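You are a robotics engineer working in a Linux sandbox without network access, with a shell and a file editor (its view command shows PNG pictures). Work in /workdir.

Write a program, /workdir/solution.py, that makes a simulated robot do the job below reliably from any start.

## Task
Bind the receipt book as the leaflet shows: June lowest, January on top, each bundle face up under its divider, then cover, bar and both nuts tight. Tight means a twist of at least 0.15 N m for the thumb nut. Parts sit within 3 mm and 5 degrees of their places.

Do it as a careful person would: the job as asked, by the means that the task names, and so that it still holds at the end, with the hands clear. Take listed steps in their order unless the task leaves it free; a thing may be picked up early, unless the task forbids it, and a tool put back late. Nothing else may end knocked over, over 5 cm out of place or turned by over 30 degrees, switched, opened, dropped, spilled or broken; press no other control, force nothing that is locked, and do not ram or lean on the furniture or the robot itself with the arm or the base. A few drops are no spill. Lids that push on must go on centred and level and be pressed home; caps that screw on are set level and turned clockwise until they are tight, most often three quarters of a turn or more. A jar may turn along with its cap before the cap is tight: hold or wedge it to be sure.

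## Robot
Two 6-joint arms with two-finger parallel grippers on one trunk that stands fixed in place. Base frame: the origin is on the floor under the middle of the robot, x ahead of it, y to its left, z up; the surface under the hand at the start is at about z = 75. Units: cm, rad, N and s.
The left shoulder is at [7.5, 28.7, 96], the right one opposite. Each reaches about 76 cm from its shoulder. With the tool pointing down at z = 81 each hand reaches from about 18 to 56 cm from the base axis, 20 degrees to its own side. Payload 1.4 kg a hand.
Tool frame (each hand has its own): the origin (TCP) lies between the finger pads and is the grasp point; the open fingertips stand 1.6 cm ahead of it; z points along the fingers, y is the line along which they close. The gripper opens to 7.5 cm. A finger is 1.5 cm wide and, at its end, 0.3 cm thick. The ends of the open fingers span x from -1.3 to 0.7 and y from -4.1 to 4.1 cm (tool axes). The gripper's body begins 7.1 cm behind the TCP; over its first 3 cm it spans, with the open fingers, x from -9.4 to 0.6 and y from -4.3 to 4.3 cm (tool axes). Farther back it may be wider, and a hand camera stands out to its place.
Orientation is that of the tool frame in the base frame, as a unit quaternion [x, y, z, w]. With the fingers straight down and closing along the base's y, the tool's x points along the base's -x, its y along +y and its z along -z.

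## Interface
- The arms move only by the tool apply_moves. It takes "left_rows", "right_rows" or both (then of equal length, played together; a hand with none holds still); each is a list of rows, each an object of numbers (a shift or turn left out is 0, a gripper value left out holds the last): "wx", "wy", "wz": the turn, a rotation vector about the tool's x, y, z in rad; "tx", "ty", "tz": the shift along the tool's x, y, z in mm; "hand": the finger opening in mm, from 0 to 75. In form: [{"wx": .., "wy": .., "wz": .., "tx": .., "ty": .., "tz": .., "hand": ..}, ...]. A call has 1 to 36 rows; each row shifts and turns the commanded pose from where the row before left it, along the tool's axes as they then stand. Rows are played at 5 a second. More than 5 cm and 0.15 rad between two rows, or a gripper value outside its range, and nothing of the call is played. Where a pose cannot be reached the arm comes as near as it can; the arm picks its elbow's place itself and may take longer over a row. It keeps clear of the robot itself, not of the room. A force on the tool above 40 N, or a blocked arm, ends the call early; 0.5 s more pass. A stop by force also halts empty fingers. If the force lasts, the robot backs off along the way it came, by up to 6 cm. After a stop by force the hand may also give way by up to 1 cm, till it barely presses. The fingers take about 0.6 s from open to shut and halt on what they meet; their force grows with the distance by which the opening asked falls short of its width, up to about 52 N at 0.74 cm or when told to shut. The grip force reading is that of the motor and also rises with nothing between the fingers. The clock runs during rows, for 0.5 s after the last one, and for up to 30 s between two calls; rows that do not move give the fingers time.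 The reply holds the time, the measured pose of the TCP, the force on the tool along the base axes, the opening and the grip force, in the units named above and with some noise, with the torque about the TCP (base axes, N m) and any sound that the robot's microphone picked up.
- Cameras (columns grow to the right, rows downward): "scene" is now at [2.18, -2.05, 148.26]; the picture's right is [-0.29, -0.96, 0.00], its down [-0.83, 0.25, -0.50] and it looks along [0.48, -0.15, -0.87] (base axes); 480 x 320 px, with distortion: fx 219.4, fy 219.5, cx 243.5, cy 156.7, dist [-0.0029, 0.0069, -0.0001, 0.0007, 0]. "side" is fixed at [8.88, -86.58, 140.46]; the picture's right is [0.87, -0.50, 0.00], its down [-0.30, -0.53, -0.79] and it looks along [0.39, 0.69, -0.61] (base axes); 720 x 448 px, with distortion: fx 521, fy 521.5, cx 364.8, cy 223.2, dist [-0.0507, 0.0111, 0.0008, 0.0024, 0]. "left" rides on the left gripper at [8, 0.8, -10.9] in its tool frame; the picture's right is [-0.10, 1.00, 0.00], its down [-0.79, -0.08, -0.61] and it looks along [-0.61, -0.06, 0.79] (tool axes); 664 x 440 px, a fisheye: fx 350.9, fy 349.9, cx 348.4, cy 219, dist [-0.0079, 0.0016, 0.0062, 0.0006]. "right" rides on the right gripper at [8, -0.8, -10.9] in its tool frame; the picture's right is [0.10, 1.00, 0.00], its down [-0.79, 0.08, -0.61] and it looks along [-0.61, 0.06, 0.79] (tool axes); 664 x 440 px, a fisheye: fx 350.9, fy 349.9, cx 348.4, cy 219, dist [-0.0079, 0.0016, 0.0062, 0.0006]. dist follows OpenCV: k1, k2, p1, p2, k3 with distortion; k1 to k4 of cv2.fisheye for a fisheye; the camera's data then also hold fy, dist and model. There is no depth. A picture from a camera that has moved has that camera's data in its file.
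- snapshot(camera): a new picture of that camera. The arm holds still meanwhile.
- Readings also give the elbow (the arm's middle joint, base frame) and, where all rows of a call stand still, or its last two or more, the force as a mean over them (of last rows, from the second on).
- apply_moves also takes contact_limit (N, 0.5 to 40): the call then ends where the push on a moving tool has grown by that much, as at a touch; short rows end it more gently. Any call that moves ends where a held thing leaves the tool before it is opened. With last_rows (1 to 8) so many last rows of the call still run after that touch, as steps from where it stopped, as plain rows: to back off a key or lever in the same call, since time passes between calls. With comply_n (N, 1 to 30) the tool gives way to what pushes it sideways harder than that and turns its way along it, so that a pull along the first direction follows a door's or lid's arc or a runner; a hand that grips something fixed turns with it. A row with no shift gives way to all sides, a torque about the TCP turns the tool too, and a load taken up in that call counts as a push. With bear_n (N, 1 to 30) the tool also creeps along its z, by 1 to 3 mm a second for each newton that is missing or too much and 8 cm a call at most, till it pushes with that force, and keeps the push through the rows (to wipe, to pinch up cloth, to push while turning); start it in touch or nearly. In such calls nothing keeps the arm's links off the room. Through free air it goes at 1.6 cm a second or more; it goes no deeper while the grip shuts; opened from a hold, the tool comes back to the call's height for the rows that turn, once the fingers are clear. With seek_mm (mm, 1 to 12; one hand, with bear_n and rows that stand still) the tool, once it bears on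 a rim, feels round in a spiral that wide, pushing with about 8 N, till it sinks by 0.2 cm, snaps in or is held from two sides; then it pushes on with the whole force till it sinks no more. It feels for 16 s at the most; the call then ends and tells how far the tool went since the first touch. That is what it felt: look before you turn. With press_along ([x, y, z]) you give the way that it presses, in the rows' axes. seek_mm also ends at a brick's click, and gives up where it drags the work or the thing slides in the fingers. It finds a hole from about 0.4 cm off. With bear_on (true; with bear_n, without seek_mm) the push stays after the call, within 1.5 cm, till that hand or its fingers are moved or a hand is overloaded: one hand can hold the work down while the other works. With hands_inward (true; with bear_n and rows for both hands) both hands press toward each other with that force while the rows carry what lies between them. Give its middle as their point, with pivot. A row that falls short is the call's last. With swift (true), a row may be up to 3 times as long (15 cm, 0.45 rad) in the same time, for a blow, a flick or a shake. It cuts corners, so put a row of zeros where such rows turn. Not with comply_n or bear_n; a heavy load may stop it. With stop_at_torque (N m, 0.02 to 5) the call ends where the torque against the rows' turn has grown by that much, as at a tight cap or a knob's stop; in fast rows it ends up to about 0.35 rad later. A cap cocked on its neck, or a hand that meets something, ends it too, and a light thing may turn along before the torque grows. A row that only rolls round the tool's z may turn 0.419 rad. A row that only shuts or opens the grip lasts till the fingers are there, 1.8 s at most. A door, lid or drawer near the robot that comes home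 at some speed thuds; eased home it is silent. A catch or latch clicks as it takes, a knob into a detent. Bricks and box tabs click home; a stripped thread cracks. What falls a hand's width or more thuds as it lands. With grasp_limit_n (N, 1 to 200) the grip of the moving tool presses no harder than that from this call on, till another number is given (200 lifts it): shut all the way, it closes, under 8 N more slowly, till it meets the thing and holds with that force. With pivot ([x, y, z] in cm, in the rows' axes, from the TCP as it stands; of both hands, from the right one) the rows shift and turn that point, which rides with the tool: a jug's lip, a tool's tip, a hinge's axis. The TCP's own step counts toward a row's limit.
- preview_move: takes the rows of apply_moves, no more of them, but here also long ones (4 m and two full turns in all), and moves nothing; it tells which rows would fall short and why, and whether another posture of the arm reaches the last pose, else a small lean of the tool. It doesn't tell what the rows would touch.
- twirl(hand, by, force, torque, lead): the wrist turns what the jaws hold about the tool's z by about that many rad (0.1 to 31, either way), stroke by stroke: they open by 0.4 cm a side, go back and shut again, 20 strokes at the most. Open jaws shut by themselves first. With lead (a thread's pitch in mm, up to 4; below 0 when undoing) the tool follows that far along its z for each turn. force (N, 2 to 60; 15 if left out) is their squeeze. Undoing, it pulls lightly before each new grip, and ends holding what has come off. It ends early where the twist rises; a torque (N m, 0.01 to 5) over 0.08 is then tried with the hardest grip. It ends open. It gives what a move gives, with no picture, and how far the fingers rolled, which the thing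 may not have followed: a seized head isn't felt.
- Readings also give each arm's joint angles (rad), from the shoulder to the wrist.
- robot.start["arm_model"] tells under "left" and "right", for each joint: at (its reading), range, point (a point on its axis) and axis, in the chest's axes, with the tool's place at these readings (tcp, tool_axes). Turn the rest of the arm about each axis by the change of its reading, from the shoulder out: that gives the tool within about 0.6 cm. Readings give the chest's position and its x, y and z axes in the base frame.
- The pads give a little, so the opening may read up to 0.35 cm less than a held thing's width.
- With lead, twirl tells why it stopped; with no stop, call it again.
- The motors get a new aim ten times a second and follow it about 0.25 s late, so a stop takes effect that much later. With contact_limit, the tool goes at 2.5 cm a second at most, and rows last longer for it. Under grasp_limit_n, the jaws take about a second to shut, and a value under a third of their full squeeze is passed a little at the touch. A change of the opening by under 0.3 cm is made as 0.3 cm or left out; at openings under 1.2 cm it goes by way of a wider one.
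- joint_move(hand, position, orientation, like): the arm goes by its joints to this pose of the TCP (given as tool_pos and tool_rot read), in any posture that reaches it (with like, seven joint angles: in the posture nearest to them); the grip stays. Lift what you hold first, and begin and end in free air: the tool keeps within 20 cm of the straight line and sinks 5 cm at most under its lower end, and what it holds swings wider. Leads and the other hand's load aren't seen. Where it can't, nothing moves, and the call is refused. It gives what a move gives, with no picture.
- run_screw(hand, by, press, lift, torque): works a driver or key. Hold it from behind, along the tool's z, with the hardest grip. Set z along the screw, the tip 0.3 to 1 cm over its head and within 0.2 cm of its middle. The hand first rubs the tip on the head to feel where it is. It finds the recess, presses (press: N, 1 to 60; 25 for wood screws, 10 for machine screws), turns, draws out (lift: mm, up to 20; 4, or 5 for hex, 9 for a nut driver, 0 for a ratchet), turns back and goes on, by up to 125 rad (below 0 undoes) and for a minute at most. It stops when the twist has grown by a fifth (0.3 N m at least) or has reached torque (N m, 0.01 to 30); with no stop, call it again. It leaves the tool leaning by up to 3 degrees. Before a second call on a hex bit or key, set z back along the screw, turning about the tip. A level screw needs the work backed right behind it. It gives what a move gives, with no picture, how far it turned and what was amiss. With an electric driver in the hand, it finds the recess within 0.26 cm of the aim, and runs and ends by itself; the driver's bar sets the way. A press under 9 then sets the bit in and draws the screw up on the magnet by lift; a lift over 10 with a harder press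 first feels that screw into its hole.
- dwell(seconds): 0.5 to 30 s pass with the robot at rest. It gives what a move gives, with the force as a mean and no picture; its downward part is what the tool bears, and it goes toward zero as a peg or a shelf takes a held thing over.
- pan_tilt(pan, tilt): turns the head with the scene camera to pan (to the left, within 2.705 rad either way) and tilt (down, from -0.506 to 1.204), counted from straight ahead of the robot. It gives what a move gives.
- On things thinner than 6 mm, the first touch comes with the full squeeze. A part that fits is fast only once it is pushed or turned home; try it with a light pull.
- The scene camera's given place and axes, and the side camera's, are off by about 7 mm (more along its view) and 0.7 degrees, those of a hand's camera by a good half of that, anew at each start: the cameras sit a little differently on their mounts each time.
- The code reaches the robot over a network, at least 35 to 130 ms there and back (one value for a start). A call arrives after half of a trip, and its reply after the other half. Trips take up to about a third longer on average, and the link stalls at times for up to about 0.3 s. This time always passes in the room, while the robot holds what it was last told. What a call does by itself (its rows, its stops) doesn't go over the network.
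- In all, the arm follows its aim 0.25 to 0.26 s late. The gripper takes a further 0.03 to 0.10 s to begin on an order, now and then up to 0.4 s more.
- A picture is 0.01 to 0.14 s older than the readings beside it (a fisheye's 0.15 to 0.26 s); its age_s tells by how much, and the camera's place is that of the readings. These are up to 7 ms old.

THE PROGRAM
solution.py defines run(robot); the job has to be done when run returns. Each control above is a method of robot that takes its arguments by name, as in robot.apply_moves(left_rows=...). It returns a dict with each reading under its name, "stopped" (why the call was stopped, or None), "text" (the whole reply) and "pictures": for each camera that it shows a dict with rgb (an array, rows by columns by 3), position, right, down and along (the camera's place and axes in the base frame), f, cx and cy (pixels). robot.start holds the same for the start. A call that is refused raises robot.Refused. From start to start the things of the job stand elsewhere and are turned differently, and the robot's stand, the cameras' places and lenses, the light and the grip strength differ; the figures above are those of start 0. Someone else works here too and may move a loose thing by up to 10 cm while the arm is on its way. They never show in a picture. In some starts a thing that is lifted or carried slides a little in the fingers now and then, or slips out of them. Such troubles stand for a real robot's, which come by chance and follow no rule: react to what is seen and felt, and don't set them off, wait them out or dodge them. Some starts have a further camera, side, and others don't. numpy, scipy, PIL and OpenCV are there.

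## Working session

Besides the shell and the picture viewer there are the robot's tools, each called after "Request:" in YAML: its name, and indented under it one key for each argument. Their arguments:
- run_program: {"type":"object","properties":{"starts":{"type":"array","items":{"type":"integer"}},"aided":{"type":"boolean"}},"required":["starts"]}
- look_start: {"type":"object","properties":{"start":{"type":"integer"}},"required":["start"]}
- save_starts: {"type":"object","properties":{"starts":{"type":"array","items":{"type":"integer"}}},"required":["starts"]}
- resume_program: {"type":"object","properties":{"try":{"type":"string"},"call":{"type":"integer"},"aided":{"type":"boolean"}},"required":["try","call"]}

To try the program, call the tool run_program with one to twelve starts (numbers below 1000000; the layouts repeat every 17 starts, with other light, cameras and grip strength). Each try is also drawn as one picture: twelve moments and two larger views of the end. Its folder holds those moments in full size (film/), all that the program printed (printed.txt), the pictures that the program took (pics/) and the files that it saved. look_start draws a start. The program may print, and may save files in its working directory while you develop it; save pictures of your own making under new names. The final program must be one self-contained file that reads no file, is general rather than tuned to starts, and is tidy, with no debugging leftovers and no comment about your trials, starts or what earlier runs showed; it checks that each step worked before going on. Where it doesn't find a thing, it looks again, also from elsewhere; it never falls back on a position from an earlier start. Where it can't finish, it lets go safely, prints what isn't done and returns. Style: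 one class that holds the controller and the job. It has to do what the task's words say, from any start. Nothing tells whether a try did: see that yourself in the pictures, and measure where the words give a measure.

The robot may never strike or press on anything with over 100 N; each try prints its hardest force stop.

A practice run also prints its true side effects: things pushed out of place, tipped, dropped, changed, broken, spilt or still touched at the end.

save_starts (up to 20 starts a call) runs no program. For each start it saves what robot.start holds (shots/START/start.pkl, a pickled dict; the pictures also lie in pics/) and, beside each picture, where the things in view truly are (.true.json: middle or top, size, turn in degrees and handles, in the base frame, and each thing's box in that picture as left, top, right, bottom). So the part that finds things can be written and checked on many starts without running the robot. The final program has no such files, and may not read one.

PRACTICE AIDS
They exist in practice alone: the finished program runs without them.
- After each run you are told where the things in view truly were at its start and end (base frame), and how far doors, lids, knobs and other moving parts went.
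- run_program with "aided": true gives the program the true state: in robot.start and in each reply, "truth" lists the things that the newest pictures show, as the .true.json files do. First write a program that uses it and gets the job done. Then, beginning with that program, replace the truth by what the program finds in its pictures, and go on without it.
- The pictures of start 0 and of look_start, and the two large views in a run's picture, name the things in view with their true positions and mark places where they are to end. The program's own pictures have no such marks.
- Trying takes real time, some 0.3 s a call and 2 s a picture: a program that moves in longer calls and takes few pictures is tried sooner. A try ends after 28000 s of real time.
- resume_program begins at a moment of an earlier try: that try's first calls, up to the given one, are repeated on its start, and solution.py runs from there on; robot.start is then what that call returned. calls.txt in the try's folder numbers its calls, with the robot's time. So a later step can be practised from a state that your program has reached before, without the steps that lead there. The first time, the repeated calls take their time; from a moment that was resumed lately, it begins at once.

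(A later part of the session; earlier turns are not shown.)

```bash
cd /workdir; cat src/b_map.py src/c_job.py
```

```text
# ---------------------------------------------------------------- calibration and naming

def rest_height(kind):
    return {"board": DESK, "nut": TRAY}.get(kind, RISER) + SIZE[kind][2]


def calibrate(arms, sightings):
    """Adjusts the arms' errors and the sighted things' poses till the pictures agree."""
    things = list({id(s.thing): s.thing for s in sightings if s.thing}.values())
    columns = {id(arm): 20 * k + np.arange(20) for k, arm in enumerate(arms)}
    columns.update({id(thing): 40 + 6 * k + np.arange(6) for k, thing in enumerate(things)})
    state = np.concatenate([arm.errors for arm in arms] + [vector_of(thing.pose) for thing in things])
    mean = np.concatenate([ERROR_MEAN] * 2 + [vector_of(level(t.pose, rest_height(t.kind))) for t in things])
    spread = np.concatenate([ERROR_SPREAD] * 2
                            + [(50, 50, 0.4 if t.kind == "sheet" else 0.05, 0.003, 0.003, 1) for t in things])
    nudges = 1e-5 * np.eye(27, 26, -1)
    for tolerance in (1e4, 300, 50, 15, 10):
        normal, pull = np.diag(spread ** -2.0), (state - mean) / spread ** 2
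        for s in sightings:
            arm, used = s.view.arm, columns[id(s.view.arm)]
            errors = state[used] + nudges[:, :20]
            relative = inv(camera_mount(arm, errors))
            if s.thing:
                used = np.r_[used, columns[id(s.thing)]]
                place = pose_of(state[used[20:]] + nudges[:, 20:])
                relative = relative @ inv(true_pose(arm, s.view.angles, errors)) @ place
            root, rest = s.fit.evidence[:, :6], s.fit.evidence[:, 6]
            noise = root * ([0.08] * 3 + [0.004] * 3)
            whiten = inv(np.linalg.cholesky(np.eye(6) + noise @ noise.T))
            misses = (vector_of(inv(s.fit.relative) @ relative) @ root.T + rest) @ whiten.T
            slope = (misses[1:len(used) + 1] - misses[0]) / 1e-5
            weight = 1 / (1 + misses[0] @ misses[0] / tolerance)
            normal[np.ix_(used, used)] += weight * slope @ slope.T
            pull[used] += weight * slope @ misses[0]
        state = state - np.linalg.solve(normal, pull)
    for arm in arms:
        arm.errors = state[columns[id(arm)]]
    for thing in things:
        thing.pose = pose_of(state[columns[id(thing)]])


def looked_at(view, z):
    """The middle of what the view shows at this height."""
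    sight = view.pose[:3, :3] @ [0, -0.15 * view.fisheye, 1]
    return at(*(view.pose[:3, 3] + sight * (z - view.pose[2, 3]) / min(sight[2], -0.3)))


def upright(view):
    """The pose of a camera whose tilt is still unknown: the one from which the sheets look right."""
    trials = []
    for roll in 0.06 * np.arange(-2, 3):
        for pitch in 0.04 * np.arange(-5, 6):
            trial = Record(**{**vars(view), "pose": pose_of([0, 0, 0, roll, pitch, 0]) @ view.pose})
            trial.pose[:3, 3] = view.pose[:3, 3]
            found = detect(trial, "sheet", looked_at(trial, rest_height("sheet")), 20, 0.07 * np.arange(-3, 4), 4)
            trials.append((sum(f.score for f in found), trial.pose))
    return max(trials, key=lambda trial: trial[0])[1]


def best_fit(view, kind, poses, spread, searches=((6, 3, 2),), least=0.66):
    fits = [fit(view, kind, pose, spread, radii) for pose, radii in product(poses, searches)]
    fits = [f for f in fits if f.seen > 0.45 and f.quality > least and f.strain < 5]
    return max(fits, key=lambda f: f.quality - 0.01 * f.strain, default=None)


def locate(view, kind, pose, span, spread, least=0.66):
    """The thing's pose in the picture, if it lies about where it is expected."""
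    turns = [0.0] if kind == "nut" else 0.05 * np.arange(-3, 4)
    poses = [found.pose for found in detect(view, kind, pose, span, turns, 3)]
    return best_fit(view, kind, poses + [pose], spread, ((6, 3, 2), (12, 6, 3, 2)), least)


def locate_nut(views, place):
    """The pose of a nut that lies at about this place, whichever way up, by all of these views."""
    guesses = [[found.pose for kind in ("nut", "brass") for found in detect(view, kind, place, 1.8, [0.0], 1)] + [place]
               for view in views]
    flat, askew = [(0, 0), (np.pi, 0)], product(np.pi / 6 * np.arange(1, 6), np.pi / 6 * np.arange(12))
    best, quality = None, 0.55
    for tip, yaw in [*flat, *askew]:
        spread, doubt = (ROUGH, 0.0) if (tip, yaw) in flat else (LOOSE, 0.05 + 0.1 * abs(np.cos(tip)))
        turn = at(yaw=yaw) @ pitched(tip)
        fits = [best_fit(view, "nut", [pose @ turn for pose in poses], spread, [(9, 5, 3, 2)], 0.4)
                for view, poses in zip(views, guesses)]
        if all(fits) and np.mean([f.quality for f in fits]) - doubt > quality:
            best, quality = fits, np.mean([f.quality for f in fits]) - doubt
        if tip and quality > 0.8:
            break
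    if not best:
        return None
    sights = [(f.pose - view.pose)[:3, 3] for f, view in zip(best, views)]
    weights = [np.eye(3) - 0.99 * np.outer(sight, sight) / (sight @ sight) for sight in sights]
    middle = np.linalg.solve(sum(weights), sum(weight @ f.pose[:3, 3] for weight, f in zip(weights, best)))
    axis = sum(f.pose[:3, 2] for f in best)
    tip, yaw = np.arctan2(norm(axis[:2]), axis[2]), np.arctan2(axis[1], axis[0])
    if np.sin(tip) < 0.2:
        tip, yaw = np.pi * round(tip / np.pi), 0.0
    return Record(pose=at(*middle, yaw) @ pitched(tip), quality=quality)


def slid_to(view, pose, z):
    """The pose, moved along the line of sight to the given height."""
    sight = (pose - view.pose)[:3, 3]
    return at(*sight * (z - pose[2, 3]) / sight[2]) @ pose


def make_thing(name, pose=None):
    return Record(name=name, kind=name.split()[-1], pose=pose, origin=pose, lost=pose is None,
                  misses=0, pecks=0, decoys=[])


def has_fallen(thing):
    return thing.kind == "nut" and tilt_of(thing.pose) > 0.1


class Binder:
    """The controller and the job."""

    def __init__(self, robot):
        self.robot = robot
        self.arms = [make_arm(robot.start, side) for side in ("left", "right")]
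        self.things = {}
        self.stack = []
        self.done = []
        self.risers = []
        self.book_seen_by = None

    # ------------------------------------------------------------ moving

    def rows_to(self, arm, goals, pace=3.0, spin=0.11, push=(0, 0, 0)):
        """Rows that ease the tool through these true poses, leading each joint by its lag and for the push (N)."""
        poses = [true_pose(arm, arm.aim), *goals]
        legs = np.array([vector_of(inv(a) @ b) for a, b in zip(poses, goals)])
        lengths = np.maximum(norm(legs[:, :3], axis=1) / pace, norm(legs[:, 3:], axis=1) / spin)
        ends = np.r_[0, np.cumsum(lengths + 1e-6)]
        times = np.linspace(0, 1, int(ends[-1] + 2.7))[1:]
        rows = []
        for place in np.interp(ends[-1] * (times - 0.05 * np.sin(2 * np.pi * times)), ends, np.arange(len(poses))):
            leg = min(int(place), len(goals) - 1)
            angles = solve_angles(arm, between(poses[leg], poses[leg + 1], place - leg), arm.aim, margin=0.04)[0]
            arm.lag, arm.aim = np.clip(arm.lag + 8 * (angles - arm.aim), -LAG, LAG), angles
            before, arm.command = arm.command, read_pose(arm, angles + arm.lag + lead_for(arm, angles, push))
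            rows += rows_between(before, arm.command)
        return rows

    def play(self, arm, rows, free=True, **options):
        """Plays the rows and returns why they were stopped, if so. In free air the arm's droop is learnt."""
        for first in range(0, len(rows), 36):
            reply = self.robot.apply_moves(**{arm.side + "_rows": rows[first:first + 36]}, **options)
            upset = reply["stopped"] or any("reach" in key or "short" in key for key in reply)
            if upset:
                break
        angles = np.array(reply[arm.side + "_joint angles"])[JOINTS]
        pose = read_pose(arm, angles)
        pose[:3, 3] = reply[arm.side + "_tool_pos"]
        angles = solve_angles(arm, pose, angles, read_pose, -0.01)[0]
        arm.angles, arm.gap = angles - PLAY * arm.lag / LAG, reply[arm.side + "_finger_gap"]
        arm.force = np.array(reply[arm.side + "_force"])
        arm.torque = np.array(reply[arm.side + "_ft_torque"])  #D
        if upset:
            arm.command, arm.aim = pose, angles - arm.lag
        elif free:
            arm.aim = arm.aim + 0.6 * (arm.angles - arm.aim)
            arm.command = read_pose(arm, arm.aim + arm.lag)
        return reply["stopped"]

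    def move(self, arm, *goals, free=True, **speeds):
        stopped = self.play(arm, self.rows_to(arm, goals, **speeds), free)
        if stopped:
            raise RuntimeError(f"the {arm.side} hand was stopped: {stopped}")
        if arm.holds and arm.gap < SIZE[arm.holds.kind][1] - 0.9:
            raise RuntimeError(f"the {arm.holds.name} slipped out of the fingers")
        if free and norm(arm.force) > 10 and norm((self.tool(arm) - goals[-1])[:3, 3]) > 0.9:
            raise RuntimeError(f"the {arm.side} hand met something")

    def sink(self, arm, goal, drop, within):
        """Comes down to the goal through free air in short steps, each corrected by the readings."""
        for _ in range(3):
            for height in np.linspace(drop, 0, 4):
                self.move(arm, at(z=height) @ goal, pace=0.6)
            miss = inv(level(goal)) @ level(self.tool(arm))
            if norm(miss[:2, 3]) < within and abs(yaw_of(miss)) < within / 4:
                break

    def travel(self, arm, goal):
        """Goes up, across and down to the goal: over the posts, but low over the trays with a load."""
        start, ways = self.tool(arm), []
        steps = int(apart(start, goal) / 2)
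        stations = [between(start, goal, k / max(steps, 1)) for k in range(steps + 1)]
        for leg in zip(stations, stations[1:]):
            places = [inv(self.things["board"].pose) @ at(z=LOW - way[2, 3]) @ way for way in leg if self.things]
            low = places and all(clear_of_book(p, 2.0) and (abs(p[:2, 3]) > [18, 10.5]).any() for p in places)
            for way in leg:
                height = max(LOW if low else CRUISE, 0 if arm.holds else way[2, 3])
                ways.append(at(max(0, 26 - way[0, 3]), 0, height - way[2, 3]) @ way)
        self.move(arm, *ways, goal)

    def park(self, arm):
        rest = tool_at(26, 34 * arm.sign, 93)
        if apart(self.tool(arm), rest) > 4 or self.tool(arm)[2, 3] < 90:
            self.travel(arm, rest)

    def make_room(self, arm):
        self.park(self.arms[arm is self.arms[0]])

    def arm_near(self, pose):
        return min(self.arms, key=lambda arm: apart(arm.base, pose))

    def tool(self, arm):
        return true_pose(arm, arm.angles)

    def shut(self, arm, force):
        self.play(arm, [{"hand": 0.0}, {}], False, grasp_limit_n=force)

    def open(self, arm, gap=7.5):
        arm.holds = None
        for _ in range(3):
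            if abs(arm.gap - gap) > 0.31:
                self.play(arm, [{"hand": 10 * gap}], False)

    # ------------------------------------------------------------ looking

    def look(self, arm):
        self.play(arm, [{}], False)
        view = make_view(self.robot.snapshot(camera=arm.side)["pictures"][arm.side])
        tool = self.tool(arm)
        view.arm, view.angles, view.pose = arm, arm.angles, tool @ camera_mount(arm)
        return without(view, [carry(tool, hull) for hull in gripper_hulls(arm.gap)] + [PLATE])

    def look_from(self, arm, goal, shift=np.eye(4)):
        """A view from as near to this tool pose as the robot's plate, the book and the arm's reach allow."""
        hidden = max(0.0, 18.0 - (goal @ arm.mount)[0, 3])
        goal = shift @ at(hidden) @ goal @ pitched(0.04 * hidden)
        while not clear_of_book(inv(self.things["board"].pose) @ goal):
            goal = at(z=1.0) @ goal
        self.make_room(arm)
        self.travel(arm, within_reach(arm, goal))
        self.open(arm)
        return self.look(arm)

    def discover(self, view, marks, first):
        """Sightings of the board and of any sheets in the view; new ones join the marks."""
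        if first:
            view.pose = upright(view)
        fits = [(kind, best_fit(view, kind, [found.pose], (1.0, 1.0, 1.0, 0.04, 0.04, 0.06)))
                for kind, count in (("board", 3), ("sheet", 16))
                for found in detect(view, kind, looked_at(view, rest_height(kind)), 26, 0.06 * np.arange(-4, 5), count)]
        sightings = []
        for kind, found in sorted((pair for pair in fits if pair[1]), key=lambda pair: -pair[1].quality):
            if (found.seen < 0.65 or found.quality < 0.75 or found.worst < 0.45
                    or any(apart(s.fit.pose, found.pose) < 5 for s in sightings)):
                continue
            looks = np.array([likeness(view, found.pose, name) for name in (["board"] if kind == "board" else FACES)])
            if looks.max() < (max(0.45, likeness(view, found.pose, "cover")) if kind == "board" else 0.1):
                continue
            known = [m for m in marks if m.kind == kind
                     and apart(m.pose, found.pose) < (7 if np.mean(m.looks, 0).argmax() == looks.argmax() else 3)]
            if not known:
                known = [Record(kind=kind, pose=found.pose, looks=[])]
                marks += known
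            known[0].looks.append(looks)
            sightings.append(Record(view=view, thing=known[0], fit=found))
        return sightings

    def survey_poses(self, arm, marks):
        """Views from high up, then from all sides of what has been found so far."""
        for y, z, yaw, lean, roll in ((20, 99, 0, 0.05, 0), (10, 96, -0.4, 0.15, -0.1), (24, 96, 0.35, 0.1, 0.1)):
            yield tool_at(28, y * arm.sign, z, yaw * arm.sign, lean, roll * arm.sign)
        for x, y, z, yaw, lean, roll in ((-9, 2, 91, 0, 0.1, 0), (-12, 26, 89, 0, -0.1, 0),
                                         (-2, 30, 88, 0.4, 0.25, 0.15), (4, 16, 87, 0, 0.0, -0.15),
                                         (-14, 18, 88, -0.6, 0.35, 0), (-7, 2, 89, 0.3, 0.25, 0.2)):
            boards = [m for m in marks if m.kind == "board"]
            middle = max(boards, key=lambda m: len(m.looks)).pose[:2, 3] if boards else (42, 0)
            ahead = max(0, 27 - middle[0] - x)
            yield within_reach(arm, tool_at(middle[0] + x + ahead, middle[1] + y * arm.sign, z,
                                            yaw * arm.sign, lean - ahead / 20, roll * arm.sign))

    def survey(self):
        """Finds the things and, from the same pictures, the errors of both arms and their cameras."""
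        marks, views, sightings, fingers = [], [], [], []
        for arm in self.arms[::-1]:
            self.make_room(arm)
            self.open(arm)
            for pose in self.survey_poses(arm, marks):
                self.move(arm, pose)
                views.append(self.look(arm))
                sightings += self.discover(views[-1], marks, sum(s.view.arm is arm for s in sightings) < 3)
                calibrate(self.arms, sightings)
            mean = np.mean([view.rgb for view in views if view.arm is arm], 0).astype(np.uint8)
            view = Record(**{**vars(views[-1]), "rgb": mean, "pose": arm.mount, "clear": np.ones_like(views[-1].clear)})
            fingers.append(Record(view=view, thing=None, fit=fit(view, "fingers", np.eye(4), [0.4] * 3 + [0.01] * 3,
                                                                 (24, 12, 6, 3, 2))))
        self.name_marks(marks)
        for _ in range(2):
            calibrate(self.arms, sightings + fingers)
            sightings = []
            for view in views:
                view.pose = true_pose(view.arm, view.angles) @ camera_mount(view.arm)
                near = [t for t in self.things.values() if apart(t.pose, looked_at(view, TRAY)) < 22]
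                sightings += [Record(view=view, thing=t, fit=locate(view, t.kind, t.pose, 2.0, ROUGH)) for t in near]
            sightings = [s for s in sightings if s.fit]
        calibrate(self.arms, sightings + fingers)
        self.risers = [level(thing.pose, RISER) for thing in self.things.values() if thing.name in FACES]
        self.views = views  #D

    def name_marks(self, marks):
        merged = []
        for mark in sorted(marks, key=lambda m: -len(m.looks)):
            same = [m for m in merged if apart(m.pose, mark.pose) < 4]
            if not same:
                merged.append(mark)
            elif same[0].kind == mark.kind:
                same[0].looks += mark.looks
        sheets = [m for m in merged if m.kind == "sheet"]
        boards = [m for m in merged if m.kind == "board"]
        if not boards or not sheets:
            raise RuntimeError("the back board and the sheets were not found")
        looks = np.array([np.average(m.looks, 0, np.max(m.looks, 1) ** 6) for m in sheets])
        pairs = [(FACES[n], sheets[k]) for k, n in zip(*linear_sum_assignment(-looks)) if looks[k, n] > 0.3]
        self.looks = looks  #D
        for name, mark in [("board", boards[0])] + pairs:
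            self.things[name] = make_thing(name, level(mark.pose, rest_height(name.split()[-1])))
```

```bash
cd /workdir; sed -n 1,330p src/d_job.py
```

```text
    def recognise(self, view, thing, found):
        """Whether what was found is this very thing, and face up."""
        if not found or thing.kind == "bar":
            return bool(found) and shows_a_hole(view, found.pose)
        rivals = {*FACES, "board"} - {t.name for t in [thing, *self.stack[:-1]]}
        # In doubt, a sheet is the one that is known to lie there.
        there = [t.name for t in self.things.values() if t.name in FACES and not t.lost and apart(t.pose, found.pose) < 3]
        best = max(likeness(view, found.pose, name) + (0.1 if name in there else -0.1) for name in rivals)
        return likeness(view, found.pose, thing.name) > max(best, 0.2)

    def sweep(self, view, thing, under):
        """What may be the thing in a whole view, however it is turned, if it lies at about this height."""
        around = looked_at(view, under + SIZE[thing.kind][2])
        if thing.kind == "nut":
            others = [t.pose for t in self.things.values() if t.kind == "nut" and t is not thing]
            # The book's yellow and orange dividers look brassy too.
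            end = -6.8 if under > RISER else 7.0
            book = carry(self.things["board"].pose, list(product((-8.3, end), (-3.4, 3.4), (0, self.stack_height()))))
            for guess in detect(without(view, [book]), "brass", around, 20, [0.0], 5):
                if guess.score > 0.55 and all(apart(guess.pose, other) > 2 for other in others):
                    found = locate_nut([view], guess.pose) or Record(pose=guess.pose, quality=0.45)
                    if found.quality + guess.score / 2 > 0.88:
                        yield Record(pose=found.pose, quality=found.quality + guess.score / 2)
            return
        turns = 0.05 * np.arange(-31, 32) if thing.kind == "bar" else 0.07 * np.arange(-45, 45)
        nearby = np.add.outer([0] if thing.kind == "bar" else [0, np.pi], 0.08 * np.arange(-2, 3)).ravel()
        for guess in detect(view, thing.kind, around, 20, turns, 12):
            poses = [sloped.pose for roll in (0, 0.3, -0.3, 0.55, -0.55)
                     for sloped in detect(view, thing.kind, guess.pose @ rolled(roll), 2.5, nearby, 1)]
            found = best_fit(view, thing.kind, poses, LOOSE, [(9, 5, 3, 2)], 0.72)
            if found and found.seen > 0.7 and self.recognise(view, thing, found):
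                if found.worst > 0.4 or thing.name in FACES and likeness(view, found.pose, thing.name) > 0.65:
                    yield found

    def search(self, thing, heights=None):
        """Looks for a thing where it last was, then over the whole desk; heights are what it may lie on."""
        low = [TRAY] if thing.kind == "nut" else [DESK + 0.3, RISER, RISER + 1.2]
        heights = heights or low + [BOOK + self.stack_height()]
        x, y = self.things["board"].pose[:2, 3]
        leaflet = x + 19
        side = 1 if thing.kind in ("nut", "bundle") else -1
        places = [(x + dx, y + side * dy) for dy in (36, 26, 16, 7, 0, 48, -7, -16, -26, -36, -48)
                  for dx in (-10, 0, 10, -18) if x + dx > 22]
        if thing.pose is not None:
            last = thing.pose[:2, 3]
            places = [last] + sorted(places, key=lambda place: norm(place - last))
        for x, y in places:
            above = tool_at(x, y, TRAY, lean=min(0.3, (x - 33) / 50)) @ at(z=-13.5)
            view = self.look_from(self.arm_near(above), above)
            finds = [found for under in heights for found in self.sweep(view, thing, under)
                     if found.pose[0, 3] < leaflet and sum(apart(found.pose, d) < 2 for d in thing.decoys) < 2]
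            for found in sorted(finds, key=lambda found: -found.quality):
                thing.pose = found.pose
                if thing.kind != "nut" or found.quality > 1.25 or self.inspect_nut(view.arm, thing):
                    thing.lost = False
                    return
                thing.decoys.append(found.pose)
        raise LookupError(f"the {thing.name} was not found")

    # ------------------------------------------------------------ taking and putting

    def stack_height(self):
        return sum(SIZE[thing.kind][2] for thing in self.stack if thing.kind != "nut")

    def ground(self, points, thing):
        """For each point, how high the book, the trays and all parts but this thing stand there."""
        book = self.things["board"].pose
        tops = [(book @ at(-0.6), SIZE["board"]), (book @ at(-0.5, z=self.stack_height()), (14.6, 6.0))]
        tops += [(book @ at(x, y, POST_HEIGHT + 1.2), (2, 2)) for x, y in POSTS]
        tops += [top for riser in self.risers for top in ((riser, (10, 3.6)), (level(riser, TRAY), (17, 8.8)))]
        tops += [(t.pose, SIZE[t.kind]) for t in self.things.values() if not (t is thing or t.lost or t in self.stack)]
        heights = np.full(len(points), DESK)
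        for pose, size in tops:
            inside = (2 * abs(carry(inv(level(pose)), points)[:, :2]) < size[:2]).all(1)
            heights[inside] = np.maximum(heights[inside], pose[2, 3])
        return heights

    def grasp_pose(self, thing, pose, grip):
        """The tool's pose for this grip; on a sloping part it is rolled so that both fingers get near the ground."""
        slope, half = np.arcsin(pose[2, 1]), SIZE[thing.kind][1] / 2
        if thing.kind == "nut" or abs(slope) < 0.04:
            return pose @ grip
        tracks = [(0, side * (half + out), FINGERTIP) for side in (-1, 1) for out in (0.2, 1.0)]
        rise = np.diff(self.ground(carry(pose @ grip, tracks), thing).reshape(2, 2).max(1))[0] * grip[1, 1]
        low_edge = at(y=-half * np.sign(slope))
        return pose @ low_edge @ rolled(np.clip(rise / half / 2 - slope, -0.13, 0.13)) @ inv(low_edge) @ grip

    def gets_at(self, thing, tool, shut=False):
        """Whether the hand gets far enough down toward this pose to work on the thing, without meeting another."""
        points = carry(tool, hand_points(0.0 if shut else opening_for(thing.kind)))
        spare = 0.55 if shut or thing.kind in ("bundle", "nut") else 1.0
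        off_posts = clear_of_posts(at(z=0.4) @ inv(self.things["board"].pose) @ tool)
        return off_posts and (points[:, 2] + spare > self.ground(points, thing)).all()

    def ways_to_carry(self, thing, source, target, awkward):
        """The arms and grips that take the thing from source to target; after a miss, at another place on it."""
        kind = thing.kind
        shifts = np.roll([0, 0.7, -0.7, 4.5] if kind == "bar" else [0, 1.5, -2.0, 3.0], -thing.misses)
        shifts = [*shifts, -3.2, -4.6, 5.0] if awkward and target[2, 3] < BOOK + POST_HEIGHT else shifts[:2]
        choices = [(0, [0]), (0, [0.7, -0.7, 1.4, -1.4])] if kind == "nut" else [(s, [0, np.pi]) for s in shifts]
        arms = sorted(self.arms, key=lambda arm: apart(arm.base, source))
        for (shift, yaws), lean, arm in product(choices, LEANS, arms):
            for grip in (grip_for(kind, lean, shift, yaw) for yaw in yaws):
                start, end = self.grasp_pose(thing, facing(arm, kind, source), grip), facing(arm, kind, target) @ grip
                if self.gets_at(thing, start) and reaches(arm, end, start, at(z=3) @ start):
                    if awkward or self.has_room(start, kind):
                        yield arm, grip

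    def has_room(self, tool, kind):
        return clear_of_book(inv(self.things["board"].pose) @ tool, gap=opening_for(kind))

    def way_to_book(self, thing, source, awkward):
        """As above for the book. Only an awkward way leans the hand far or uses up the arm's reach."""
        hover = self.things["board"].pose @ on_posts(thing, POST_HEIGHT + 1.0)
        for arm, grip in self.ways_to_carry(thing, source, hover, awkward):
            if awkward or lean_of(grip) < 0.39 and reaches(arm, at(0.7) @ facing(arm, thing.kind, hover) @ grip):
                return arm, grip
        return None

    def spots_for(self, thing):
        """Free places near the book where the thing can be laid down and taken again."""
        book, spots = self.things["board"].pose, self.risers
        desk = [level(book @ at(-16, y), DESK) for y in (0, 2, -2)]
        if thing.kind == "bar":
            spots = [between(a, b, 0.5) @ at(yaw=np.pi / 2) for a, b in combinations(spots, 2) if apart(a, b) < 9]
        spots = sorted(spots, key=lambda spot: apart(spot, book @ at(-8)))
        spots = desk + spots if thing.kind == "nut" else spots + desk
        return [spot @ at(z=SIZE[thing.kind][2]) for spot in spots
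                if abs(spot[1, 3]) < 15 and not any(in_the_way(spot, thing.kind, t) for t in self.things.values())]

    def plan(self, thing):
        """The arm, grip and spot for the thing's next move: to the book, or to a spot from which that works.

        There is none for a fallen nut, nor where the fingers can't get round the thing or have missed it twice running.
        """
        if has_fallen(thing) or thing.misses % 3 == 2 and tilt_of(thing.pose) > 0.04:
            return None
        moves = list(product((False, True), [None] + self.spots_for(thing)))
        by_the_book = in_the_way(self.things["board"].pose, "board", thing)
        if by_the_book or tilt_of(thing.pose) > 0.1 or self.covers_another(thing):
            moves.sort(key=lambda move: move[1] is None)
        for awkward, spot in moves:
            way = self.way_to_book(thing, thing.pose if spot is None else spot, awkward)
            if way and spot is None:
                return *way, None
            for arm, grip in self.ways_to_carry(thing, thing.pose, spot, awkward) if way else []:
                if self.has_room(facing(arm, thing.kind, spot) @ grip, thing.kind):
                    return arm, grip, facing(arm, thing.kind, spot)
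        return None

    def tipping_place(self, arm):
        """A free spot in front, turned so that the hand can lean far both ways over it."""
        spots = [spot for spot in self.risers if (inv(self.things["board"].pose) @ spot)[0, 3] < -5]
        spots.sort(key=lambda spot: abs(apart(arm.base, spot) - 33))
        for spot, heading in product(spots, [1.25, -1.25, 1.0, -1.0, 1.45, -1.45, 0.75, -0.75]):
            place = at(*spot[:3, 3], heading)
            tools = [place @ tool_at(z=z, lean=lean) @ at(z=-1) for z, lean in product((0.7, 4.6), (-0.73, 0.73))]
            if self.arm_near(place) is arm and reaches(arm, *tools) and all(self.has_room(t, "nut") for t in tools):
                return place
        raise LookupError("there is no room to set a fallen nut upright")

    def way_to_right(self, arm, nut):
        """The grip and the spot, if any, for a fallen nut that leave it as nearly upright as one move can."""
        place, ways = self.tipping_place(arm), []
        for grip in pinches(nut.pose):
            tool, lean = nut.pose @ grip, lean_of(grip)
            rest = np.sign(lean) * np.pi / 2 * np.ceil((abs(lean) - 1.1) / (np.pi / 2))
            last = np.clip(lean - rest, -0.7, 0.7)
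            cost = abs(lean - last) + 5 * abs(tool[2, 1]) + 0.5 * tool[2, 2] + 10 * (not self.has_room(tool, "nut"))
            ways.append((cost, grip, place @ pitched(lean - last) @ at(yaw=-yaw_of(grip))))
        for _, grip, spot in sorted(ways, key=lambda way: way[0]):
            path = [at(z=4) @ between(nut.pose, spot, share) @ grip for share in (0, 0.3, 0.6)]
            if self.gets_at(nut, nut.pose @ grip) and reaches(arm, nut.pose @ grip, *path):
                return grip, at(z=middle_height(spot)) @ spot
        return None

    def slides_for(self, thing):
        """Where fingertips may start, and their path, to slide a thing out before the book, or else up its slope."""
        (x, y), (length, width, thickness) = (thing.pose - self.things["board"].pose)[:2, 3], SIZE[thing.kind]
        downhill = thing.pose[:2, 2] + [0.01, 0]
        path = np.linspace((0, 0), -3.2 * downhill / norm(downhill), 3)
        if abs(y) < 11:
            back, down = min(0, -17.5 - x), DESK + thickness - thing.pose[2, 3]
            path = [*np.linspace((0, 0, 0), (back, 0, 0), 12), (back, -0.35 * y, down / 2), (back, -0.7 * y, down)]
            far_end = 0.5 / max(abs(thing.pose[0, :2]) / (length, width))
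            for share in (0.12, 0, -0.12) if back < -3 and thing.kind != "nut" else ():
                behind = thing.pose[None, :3, 3] + (far_end + 1.5, share * width * np.sign(y), 0)
                behind[:, 2] = self.ground(behind, thing)
                if carry(inv(thing.pose), behind)[0, 2] < -0.1:
                    yield behind[0], path[:-2]
        top = at(z=1.2 * np.sin(tilt_of(thing.pose)) + 0.6 * abs(thing.pose[2, 2]) if thing.kind == "nut" else 0)
        for share in (0, 0.25, -0.25):
            yield carry(top @ thing.pose, [share * length, 0, 0]), path

    def way_to_slide(self, thing):
        """The arm and the tool's path that push a thing from behind or, failing that, drag it by its top."""
        book, ways = self.things["board"].pose, []
        _, y, z = (thing.pose - book)[:3, 3]
        for (spot, path), roll, lean, arm in product(self.slides_for(thing), (0, 0.3, 0.55), (0.1, -0.2, 0.4, 0.55),
                                                     self.arms):
            touch = tool_at(*spot, lean=lean, roll=roll * np.sign(y)) @ at(z=-FINGERTIP)
            tools = takewhile(lambda tool: self.gets_at(thing, tool, shut=True), [at(*step) @ touch for step in path])
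            tools = list(takewhile(lambda tool: reaches(arm, tool, at(z=-0.7) @ tool), tools))
            ways.append((len(tools) / len(path), arm, tools))
            if len(tools) == len(path):
                break
        _, arm, tools = max(ways, key=lambda way: way[0])
        posts = carry(inv(thing.pose) @ book, np.c_[POSTS, [z, z]])
        if len(tools) < 2 or (2 * abs(posts) < (*SIZE[thing.kind][:2], 1.6)).all(1).any():
            raise LookupError(f"the {thing.name} is out of reach")
        return arm, tools

    def covers_another(self, thing):
        """Whether this sheet lies so squarely on another that a grip would take both."""
        others = [t.pose for t in self.things.values() if t.name in FACES and t is not thing and t not in self.stack]
        return thing.name in FACES and any((abs((inv(thing.pose) @ pose)[:2, 3]) < [8, 2]).all() for pose in others)

    def inspect(self, arm, thing, grip):
        """Tells whether the thing lies about where it is expected, and measures it."""
        if thing.kind == "nut":
            return self.inspect_nut(arm, thing)
        for shift in (at(), at(2, 2, 3)):
            view = self.look_from(arm, at(z=5.0) @ level(thing.pose) @ grip, shift)
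            found = locate(view, thing.kind, thing.pose, 1.5, ROUGH if tilt_of(thing.pose) < 0.01 else LOOSE)
            if self.recognise(view, thing, found):
                flat = best_fit(view, thing.kind, [level(found.pose)], ROUGH, least=found.quality - 0.03) or found
                thing.pose = level(flat.pose) if tilt_of(flat.pose) < 0.04 else found.pose
                for gap in carry(thing.pose, corners(thing.kind))[:, 2].min() - np.array([DESK, TRAY, RISER]):
                    if abs(gap) < (0.15 if tilt_of(thing.pose) < 0.04 else 0.38):
                        thing.pose = slid_to(view, thing.pose, thing.pose[2, 3] - gap)
                return True
        return False

    def inspect_nut(self, arm, nut):
        """A nut is too small to tell its distance, so it is looked at from two sides; in glare, from two others."""
        place = at(*nut.pose[:3, 3], bearing(arm, nut.pose))
        lean = np.clip((apart(arm.base, place) - 36) / 45, 0, 0.5)
        for yaws in ((-0.3, 0.3), (0.6, 1.2), (-0.6, -1.2)):
            views = [self.look_from(arm, place @ tool_at(yaw=yaw, lean=lean) @ at(z=-6)) for yaw in yaws]
            found = locate_nut(views, place)
            self.dbg = found  #D
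            if found:
                nut.pose = facing(arm, "nut", found.pose)
                return True
        return False

    def feel_face(self, arm, thing, goal):
        """Feels for the thing's face, then brings the open fingers down no deeper than it is thick."""
        depth = -carry(inv(thing.pose) @ goal, [0, 0, FINGERTIP])[2]
        self.open(arm, 2.5)
        self.sink(arm, at(z=depth + 0.6) @ goal, 1.2, 0.3)
        self.move(arm, at(z=depth - 0.5) @ goal, pace=0.3, free=False)
        bent = 0.012 * arm.force[2]
        goal = at(z=(self.tool(arm) - goal)[2, 3] + bent - 0.65 * SIZE[thing.kind][2]) @ goal
        log('   felt', show(inv(thing.pose) @ self.tool(arm) @ at(z=FINGERTIP)), arm.force)  #D
        for _ in range(6):
            self.move(arm, at(z=1.2) @ goal, pace=0.5, free=False)
            self.open(arm, opening_for(thing.kind))
            for height in (0.8, 0.5, 0.3, 0.15, 0.08, 0.0, 0.0, 0.0, 0.0):
                if (self.tool(arm) - goal)[2, 3] > 0.03:
                    self.move(arm, at(z=height) @ goal, pace=0.2)
            log('   shallow', (self.tool(arm) - goal)[:3, 3])  #D
            if abs((self.tool(arm) - goal)[2, 3]) < 0.25 * SIZE[thing.kind][2]:
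                break

    def pick(self, arm, thing, grip):
        goal, thing.origin = self.grasp_pose(thing, thing.pose, grip), thing.pose
        under = thing.pose[2, 3] - SIZE[thing.kind][2]
        raised = thing.name in FACES and tilt_of(thing.pose) < 0.04 and under > RISER - 0.3
        if raised and under < RISER + 0.3 and all(apart(thing.pose, riser) > 7 for riser in self.risers):
            self.risers.append(level(thing.pose, RISER))
        self.move(arm, at(z=3.2) @ goal, pace=1.5)
        if raised and (self.covers_another(thing) or thing.misses % 2):
            self.feel_face(arm, thing, goal)
        else:
            self.open(arm, opening_for(thing.kind))
            self.sink(arm, at(z=1.3) @ goal, 1.2, 0.2)
            self.move(arm, goal, pace=0.5, free=False)
        self.shut(arm, GRIP_FORCE[thing.kind])
        arm.holds, arm.grip = thing, inv(thing.pose) @ at(z=(self.tool(arm) - goal)[2, 3]) @ goal
        if abs(arm.gap - SIZE[thing.kind][1]) > 0.6:
            thing.misses += 1
            raise RuntimeError(f"the fingers missed the {thing.name}")
        self.move(arm, at(z=4.0) @ goal, pace=1.0)

    def look_at_held(self, arm, least=0.62, spreads=(AT_HEIGHT,)):
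        """Measures how the thing sits in the fingers; spreads tell how well that is known of a nut."""
        view, thing, best = self.look(arm), arm.holds, None
        if thing.kind == "nut":
            least, trials = 0.5, product([0], (0, 0.35, -0.35), spreads)
        else:
            trials = product([0, 0.1, -0.1, 0.2, -0.2, 0.35, -0.35], (0, 0.35, -0.35), [HELD])
        for pitch, rise, spread in trials:
            expected = self.tool(arm) @ inv(arm.grip) @ at(z=rise) @ pitched(pitch)
            found = locate(view, thing.kind, expected, 2.0, spread, least)
            if found and (not best or found.quality > best.quality + 0.05):
                best = found
            if best and (thing.kind == "nut" or best.quality > least + 0.14 and best.worst > 0.2):
                break
        if not best:
            raise RuntimeError(f"the {thing.name} does not sit right in the fingers")
        self.dbg = best  #D
        thing.pose, arm.grip = best.pose, inv(best.pose) @ self.tool(arm)
        return view

    def put_down(self, arm, spot):
        thing = arm.holds
        self.travel(arm, at(z=3.0) @ spot @ arm.grip)
        if thing.kind != "nut":
            with suppress(RuntimeError):
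                self.look_at_held(arm)
        self.sink(arm, at(z=0.7) @ spot @ arm.grip, 1.2, 0.2)
        self.move(arm, spot @ arm.grip, pace=0.5, free=False)
        self.open(arm, opening_for(thing.kind))
        thing.pose = spot
        self.move(arm, at(z=4.0) @ spot @ arm.grip, pace=1.5)

    # ------------------------------------------------------------ the book

    def fit_posts(self, view, book, above, spread, which=(0, 1)):
        """The book's pose by what shows of these posts above the given height."""
        groups = edges("posts", carry(inv(book), view.pose[:3, 3]))
        shape = [(name, group[group[:, 2] > above]) for k, (name, group) in enumerate(groups)
                 if k // 2 in which and group[:, 2].max() > above]
        fits = [fit(view, shape, book @ at(x, y), spread, (3, 2), book) for x in (-0.1, 0.1) for y in (-0.12, 0, 0.12)]
        return max(fits, key=lambda f: f.quality + f.matched.mean() - 0.03 * f.strain)

    def top_of_book(self):
        """What the book shows from above, and its place in the book's frame."""
```

```bash
cd /workdir; sed -n 330,660p src/d_job.py
```

```text
        """What the book shows from above, and its place in the book's frame."""
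        top, barred = [self.things["board"], *self.stack[:len(FACES)]][-1], len(self.stack) > len(FACES)
        seat = at(z=self.stack_height() - barred * SIZE["bar"][2])
        kind = "barred" if barred else top.kind
        return Record(name=top.name, kind=kind, pose=self.things["board"].pose @ seat, decoys=[]), seat

    def see_book(self, arm, view):
        """Measures the book by its top part and the posts; tells whether both are as expected."""
        top, seat = self.top_of_book()
        found = locate(view, top.kind, top.pose, 2.0, ROUGH)
        if not found or abs((found.pose - top.pose)[2, 3]) > 0.7 or tilt_of(found.pose) > 0.05:
            return False
        book = slid_to(view, level(found.pose), BOOK + seat[2, 3]) @ inv(seat)
        self.dbg = found, Record(quality=0, worst=0, pose=book)  #D
        if top.kind != "barred":
            posts = self.fit_posts(view, book, self.stack_height() + 0.1, (0.25, 0.2, 0.1, 0.001, 0.001, 0.015))
            self.dbg = found, posts  #D
            if posts.quality < 0.35:
                return False
            book = posts.pose
        self.things["board"].pose, self.book_seen_by = book, arm
        return True

    def look_at_book(self, arm, lean):
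        board = self.things["board"]
        for attempt, shift in enumerate([at(-2.5), at(-4, 0, 3), at(-3, -2, 2)] * 2):
            if attempt == 3:
                top, seat = self.top_of_book()
                self.search(top, [top.pose[2, 3] - SIZE[top.kind][2]])
                board.pose = level(top.pose @ inv(seat), BOOK)
            height = max(POST_HEIGHT + 2.7, self.stack_height() + 5.5)
            above = shift @ board.pose @ tool_at(z=height, lean=np.clip(lean, -0.2, 0.25))
            if self.see_book(arm, self.look_from(arm, above)):
                return
        raise RuntimeError("the book is not as it was left")

    def thread(self, arm, on_tips):
        """Brings the held thing over the posts and a little way down them; on_tips is its pose as it meets them."""
        thing = arm.holds

        def over_tips(height, x=0.0, y=0.0):
            return at(x, y, height) @ on_tips @ arm.grip

        def depth():
            return (over_tips(0) - self.tool(arm))[2, 3]

        for _ in range(6):
            peck = np.array(PECKS[thing.pecks % len(PECKS)])
            (x, y), thing.pecks = arm.trim + peck, thing.pecks + 1
            self.sink(arm, over_tips(0.35, x, y), 0.9, 0.07)
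            self.note(arm, 'hover', x, y)  #D
            self.move(arm, over_tips(-1.0, x, y), pace=0.2, free=False)
            self.note(arm, 'down', x, y)  #D
            if thing.kind == "nut" and depth() < 0.3:
                arm.grip = at(z=-depth()) @ arm.grip
                self.look_at_held(arm)
            for radius in (0.13, 0.26):
                if depth() < 0.45:
                    ring = [*arc(x, y, 0, radius, count=8)[[*range(8), 0], :2], (x, y)]
                    self.move(arm, *[over_tips(-1.0, *place) for place in ring], pace=0.15, free=False)
                    self.note(arm, 'stirred', x, y)  #D
            if depth() > 0.45:
                arm.trim, thing.pecks = arm.trim + peck / 3, 0
                return
            self.move(arm, over_tips(1.5), pace=1.0, free=False)
            self.look_at_held(arm)
            # A part that the posts have pushed askew between the pads would soon spring out.
            if abs(arm.grip[2, 1]) > 0.06:
                break
        thing.misses += 1
        raise RuntimeError(f"the {thing.name} did not go onto the posts")

    def lay_on_stack(self, arm):
        """Threads the held part, checks that the posts stand through it and lets it down."""
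        thing, book, height = arm.holds, self.things["board"].pose, self.stack_height()

        def down_to(underside):
            return book @ on_posts(thing, underside) @ arm.grip

        self.travel(arm, down_to(POST_HEIGHT + 1.5))
        self.look_at_held(arm)
        self.thread(arm, book @ on_posts(thing, POST_HEIGHT))
        self.move(arm, down_to(max(POST_HEIGHT - 1.7, height + 0.5)), pace=0.4, free=False)
        view = self.look_at_held(arm, 0.5)
        holes = carry(inv(book) @ thing.pose @ inv(on_posts(thing, 0)), np.c_[POSTS, [0, 0]])[:, 2].max()
        posts = self.fit_posts(view, book, min(holes + SIZE[thing.kind][2], POST_HEIGHT - 0.5),
                               (0.15, 0.15, 0.1, 0.002, 0.002, 0.02))
        log('   threaded %.2f' % (holes - POST_HEIGHT), 'posts q %.2f' % posts.quality, show(inv(book) @ posts.pose))  #D
        if holes > POST_HEIGHT - 0.45 or posts.quality < 0.3:
            thing.misses += 1
            raise RuntimeError(f"the {thing.name} is not on both posts")
        tips = carry(arm.grip, [(x, y, FINGERTIP) for x in (-0.5, 0.6) for y in (-arm.gap / 2, arm.gap / 2)])
        under = height + max(0.05, 0.1 - tips[:, 2].min() - SIZE[thing.kind][2])
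        while not clear_of_posts(on_posts(thing, under) @ arm.grip):
            under += 0.1
        if holes - under > 1.5:
            self.move(arm, down_to(under + 0.7), pace=0.6)
        self.move(arm, down_to(under), pace=0.4, free=False)
        self.open(arm, SIZE[thing.kind][1] + 1.4)
        self.stack.append(thing)
        self.move(arm, down_to(max(under + 2.0, POST_HEIGHT + 0.8)), pace=1.5)
        self.look_at_book(arm, lean_of(arm.grip))

    # ------------------------------------------------------------ the nuts

    def set_nut(self, arm):
        """Sets the held nut on its post and leaves it there, down at the thread."""
        nut, book = arm.holds, self.things["board"].pose
        tip = facing(arm, "nut", book @ on_posts(nut, POST_HEIGHT))
        low, high = turning_range(arm, tip, arm.grip)
        tip = tip @ at(yaw=np.clip(-yaw_of(tip @ arm.grip), low, high))
        self.travel(arm, at(z=1.6) @ tip @ arm.grip)
        post = self.fit_posts(self.look_at_held(arm, spreads=(HELD_NUT, AT_HEIGHT)), book, self.stack_height() + 0.1,
                              (0.1, 0.1, 0.01, 0.001, 0.001, 0.001), [int(nut.name == "far nut")])
        log('   tip q %.2f' % post.quality, show(inv(book) @ post.pose))  #D
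        if post.quality < 0.4:
            raise RuntimeError("the post is not where it was")
        self.thread(arm, tip)
        self.open(arm, opening_for("nut"))
        self.stack.append(nut)

    def way_to_turn(self, axis):
        """The arm, its grip on a nut and the turns at which each stroke starts and ends."""
        ways = []
        for arm, lean in product(self.arms, LEANS):
            grip = grip_for("nut", lean)
            low, high = turning_range(arm, facing(arm, "nut", axis), grip)
            sweep = min(high - low, 2.1)
            start = np.clip(sweep / 2, low + sweep, high)
            if sweep > 0.55:
                merit = sweep - 2 * abs(lean - 0.22) - 0.02 * apart(arm.base, axis)
                ways.append((merit, arm, grip, start, start - sweep))
        if not ways:
            raise LookupError("a post is out of reach")
        return max(ways, key=lambda way: way[0])[1:]

    def stroke(self, arm, nut, grip, start, end, final):
        """Turns the nut clockwise, bearing down so that the book stays put; tells whether the twist stopped it."""
        press, spin, torque = (15, 0.02, 0.3) if final else (8, 0.09, 0.12)
        push = press * self.things["board"].pose[:3, :3] @ [0, -0.1, -1]

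        def held(turn):
            return nut.pose @ at(yaw=turn) @ grip

        def turned():
            return yaw_of(inv(nut.pose) @ self.tool(arm))

        if final:
            start, end = (start + end) / 2 + 0.3, (start + end) / 2 - 0.3
        self.move(arm, *map(held, np.linspace(turned(), start, 12)), spin=0.125)
        self.note2(arm, nut, grip, 'open')  #D
        self.play(arm, self.rows_to(arm, [held(start)]) + [{"hand": 0.0}], False, grasp_limit_n=200)
        if abs(arm.gap - SIZE["nut"][1]) > 0.5:
            raise RuntimeError(f"the fingers missed the {nut.name}")
        rows = [row for share in (0.5, 1) for row in self.rows_to(arm, [held(start)], push=share * push)]
        self.play(arm, rows, False)
        self.note2(arm, nut, grip, 'pressed')  #D
        rows = self.rows_to(arm, [held(turn) for turn in np.linspace(start, end, 12)], 1.0, spin, push)
        stopped = self.play(arm, rows, False, stop_at_torque=torque)
        self.note2(arm, nut, grip, 'turned')  #D
        self.play(arm, self.rows_to(arm, [held(turned())]) + [{"hand": 10 * opening_for("nut")}], False)
        self.open(arm, opening_for("nut"))
        return "torque" in str(stopped)

    def reach_for_nut(self, nut):
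        """Brings the open fingers round a nut on its post."""
        for _ in range(2):
            seat = self.things["board"].pose @ on_posts(nut, self.stack_height())
            arm, grip, start, end = self.way_to_turn(seat)
            log('== turn', nut.name, arm.side, 'lean %.0f' % np.degrees(lean_of(grip)), start, end)  #D
            nut.pose = seat
            if self.inspect(arm, nut, grip) and tilt_of(nut.pose) < 0.1:
                nut.pose = level(nut.pose, min(seat[2, 3], nut.pose[2, 3] + 0.2))
                self.open(arm, opening_for("nut"))
                self.move(arm, at(z=2.5) @ nut.pose @ grip, nut.pose @ grip, pace=1.0)
                return arm, grip, start, end
            self.look_at_book(arm, lean_of(grip))
        self.stack.remove(nut)
        nut.lost = True
        raise RuntimeError(f"the {nut.name} is not on its post")

    def tighten(self, nut):
        """Runs the nut down till it resists, then till it stands the full twist; tells whether it had to be turned."""
        snug = nut.name in self.done
        arm, grip, start, end = self.reach_for_nut(nut)
        self.book_seen_by = None
        for count in range(int(70 / (start - end))):
            stopped = self.stroke(arm, nut, grip, start, end, snug)
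            if stopped and snug:
                self.move(arm, at(z=4) @ self.tool(arm), pace=1.0)
                return count > 0
            snug = stopped
        raise LookupError(f"the {nut.name} does not get tight")

    # ------------------------------------------------------------ the job

    def find_again(self, arm, thing, grip=None):
        """Measures the thing from close by, or else searches for it; tells whether it lay as expected."""
        expected = thing.pose = facing(arm, thing.kind, thing.pose)
        if not self.inspect(arm, thing, grip):
            thing.decoys.append(expected)
            self.search(thing)
            return False
        return norm(vector_of(inv(expected) @ thing.pose) / [1, 1, 1, 0.3, 0.3, 0.3]) < 1.3

    def slide(self, thing):
        """Slides a thing to a better place with the shut fingers, which press down lightly, and finds it there."""
        arm, tools = self.way_to_slide(thing)
        log('== slide', thing.name, arm.side, len(tools), 'from', (inv(self.things['board'].pose) @ thing.pose)[:3, 3], tools[0][:3, 2], (tools[-1] - tools[0])[:3, 3])  #D
        self.make_room(arm)
        self.open(arm, 0.0)
        self.travel(arm, at(z=3.0) @ tools[0])
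        self.sink(arm, at(z=1.0) @ tools[0], 1.2, 0.3)
        self.move(arm, tools[0], pace=0.4, free=False)
        self.move(arm, tools[0], free=False, push=-4 * UP)
        self.move(arm, *tools, pace=0.6, free=False, push=-4 * UP)
        log('   slid', (self.tool(arm) - tools[0])[:3, 3], arm.force)  #D
        thing.pose, thing.misses = at(*(self.tool(arm) - tools[0])[:3, 3]) @ thing.pose, 0
        self.book_seen_by = None
        self.move(arm, at(z=4.0) @ self.tool(arm), pace=1.0, free=False)
        self.search(thing)

    def set_free(self, thing):
        """Turns a fallen nut toward upright, or slides a thing that the fingers can't get round."""
        arm = self.arm_near(thing.pose)
        if self.find_again(arm, thing, grip_for(thing.kind, 0.1, yaw=-yaw_of(thing.pose))):
            way = has_fallen(thing) and self.way_to_right(arm, thing)
            if way:
                grip, spot = way
                log('== right', arm.side, 'lean %.0f' % np.degrees(lean_of(grip)), (thing.pose @ grip)[2, :3], 'to tilt %.0f' % np.degrees(tilt_of(spot)))  #D
                self.pick(arm, thing, grip)
                self.put_down(arm, spot)
            elif not self.plan(thing):
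                self.slide(thing)

    def fetch(self, thing):
        """Takes the thing up with a hand that reaches the book, passing it on by way of a free spot if need be."""
        for _ in range(16):
            move = self.plan(thing)
            if not move:
                self.set_free(thing)
                continue
            arm, grip, spot = move
            log('==', thing.name, arm.side, 'lean %.0f' % np.degrees(np.arcsin(grip[0, 2])), 'relay' if spot is not None else '')  #D
            if spot is None and self.book_seen_by is not arm:
                self.look_at_book(arm, lean_of(grip))
            if not self.find_again(arm, thing, grip):
                continue
            tool = self.grasp_pose(thing, thing.pose, grip)
            if not (self.gets_at(thing, tool) and reaches(arm, tool)):
                thing.misses += tilt_of(thing.pose) > 0.04
                continue
            self.pick(arm, thing, grip)
            if spot is None:
                return arm
            self.put_down(arm, spot)
        raise RuntimeError(f"the {thing.name} could not be taken")

    def let_go(self):
        """Gets both hands free and up; what a hand still holds goes back to where it came from."""
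        for arm in self.arms:
            thing = arm.holds
            if thing:
                self.play(arm, [{}], False)
                thing.pose, thing.lost = self.tool(arm) @ inv(arm.grip), True
                if abs(arm.gap - SIZE[thing.kind][1]) < 0.6:
                    self.move(arm, at(z=max(0.5, CRUISE - self.tool(arm)[2, 3])) @ self.tool(arm), pace=0.6, free=False)
                    self.put_down(arm, thing.origin)
                    thing.lost = False
            self.open(arm)
            if self.tool(arm)[2, 3] < CRUISE - 1:
                self.move(arm, at(z=CRUISE - self.tool(arm)[2, 3]) @ self.tool(arm), pace=1.0, free=False)

    def is_seated(self, thing):
        """Whether a thing that got out of the fingers has come to lie in its place on the posts."""
        seat = self.things["board"].pose @ on_posts(thing, self.stack_height())
        allowed = [0.6, 0.4, 0.7, 0.06, 0.06, 0.8 / SIZE[thing.kind][0]]
        return (abs(vector_of(inv(seat) @ thing.pose)) < allowed).all()

    def add(self, name):
        """Puts a thing in its place, starting over when a step does not work; tells whether there was work to do."""
        thing = self.things.setdefault(name, make_thing(name))
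        for _ in range(9):
            try:
                if thing.lost:
                    self.search(thing)
                    if self.is_seated(thing):
                        self.stack.append(thing)
                if thing not in self.stack:
                    (self.set_nut if thing.kind == "nut" else self.lay_on_stack)(self.fetch(thing))
                return thing.kind != "nut" or self.tighten(thing)
            except RuntimeError as trouble:
                log('TROUBLE', trouble)  #D
                print(f"Starting over with the {name}: {trouble}.")
                self.book_seen_by = None
                self.let_go()
        raise RuntimeError(f"the {name} could not be put in place")

    def do_job(self):
        try:
            self.survey()
            for name in ORDER:
                self.add(name)
                self.done.append(name)
            # The second nut squeezes the stack further, which may leave the first one slack.
            for name in 2 * NUTS:
                if not self.add(name):
                    break
        except (RuntimeError, LookupError, self.robot.Refused) as trouble:
            left = [name for name in ORDER if name not in self.done] or ["last check of the nuts"]
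            print(f"Stopped: {trouble}. Not done: {', '.join(left)}.")
            with suppress(RuntimeError, self.robot.Refused):
                self.let_go()
        for arm in self.arms:
            with suppress(RuntimeError, self.robot.Refused):
                self.park(arm)


def run(robot):
    Binder(robot).do_job()
```

```bash
cd /workdir; cat build.sh; ./build.sh final; python tools/lint.py; wc -l solution.py; cp solution.py bak/final_027.py; ls runs | tail -5
```

```text
#!/bin/bash
# build.sh final | build.sh main_file   (lines ending in #D are dropped from the final build)
cd /workdir/src
if [ "$1" = final ]; then cat a_core.py b_map.py c_job.py d_job.py | grep -v '#D$' > ../solution.py; else cat a_core.py b_map.py c_job.py d_job.py dev.py hooks.py $1 > ../solution.py; fi
python -m py_compile ../solution.py && wc -l ../solution.py
1564 ../solution.py
undefined []
unused ['run', '_', '__init__']
unused fields []
rows_to no self
tool no self
discover no self
survey_poses no self
fit_posts no self
self.missing set()
943 122 there = [t.name for t in self.things.values() if t.name in FACES and not t.lost and apart(t.pose, found.pose) < 3]
1564 solution.py
026_start43
026_start46
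026_start5
026_start7
026_start8
```

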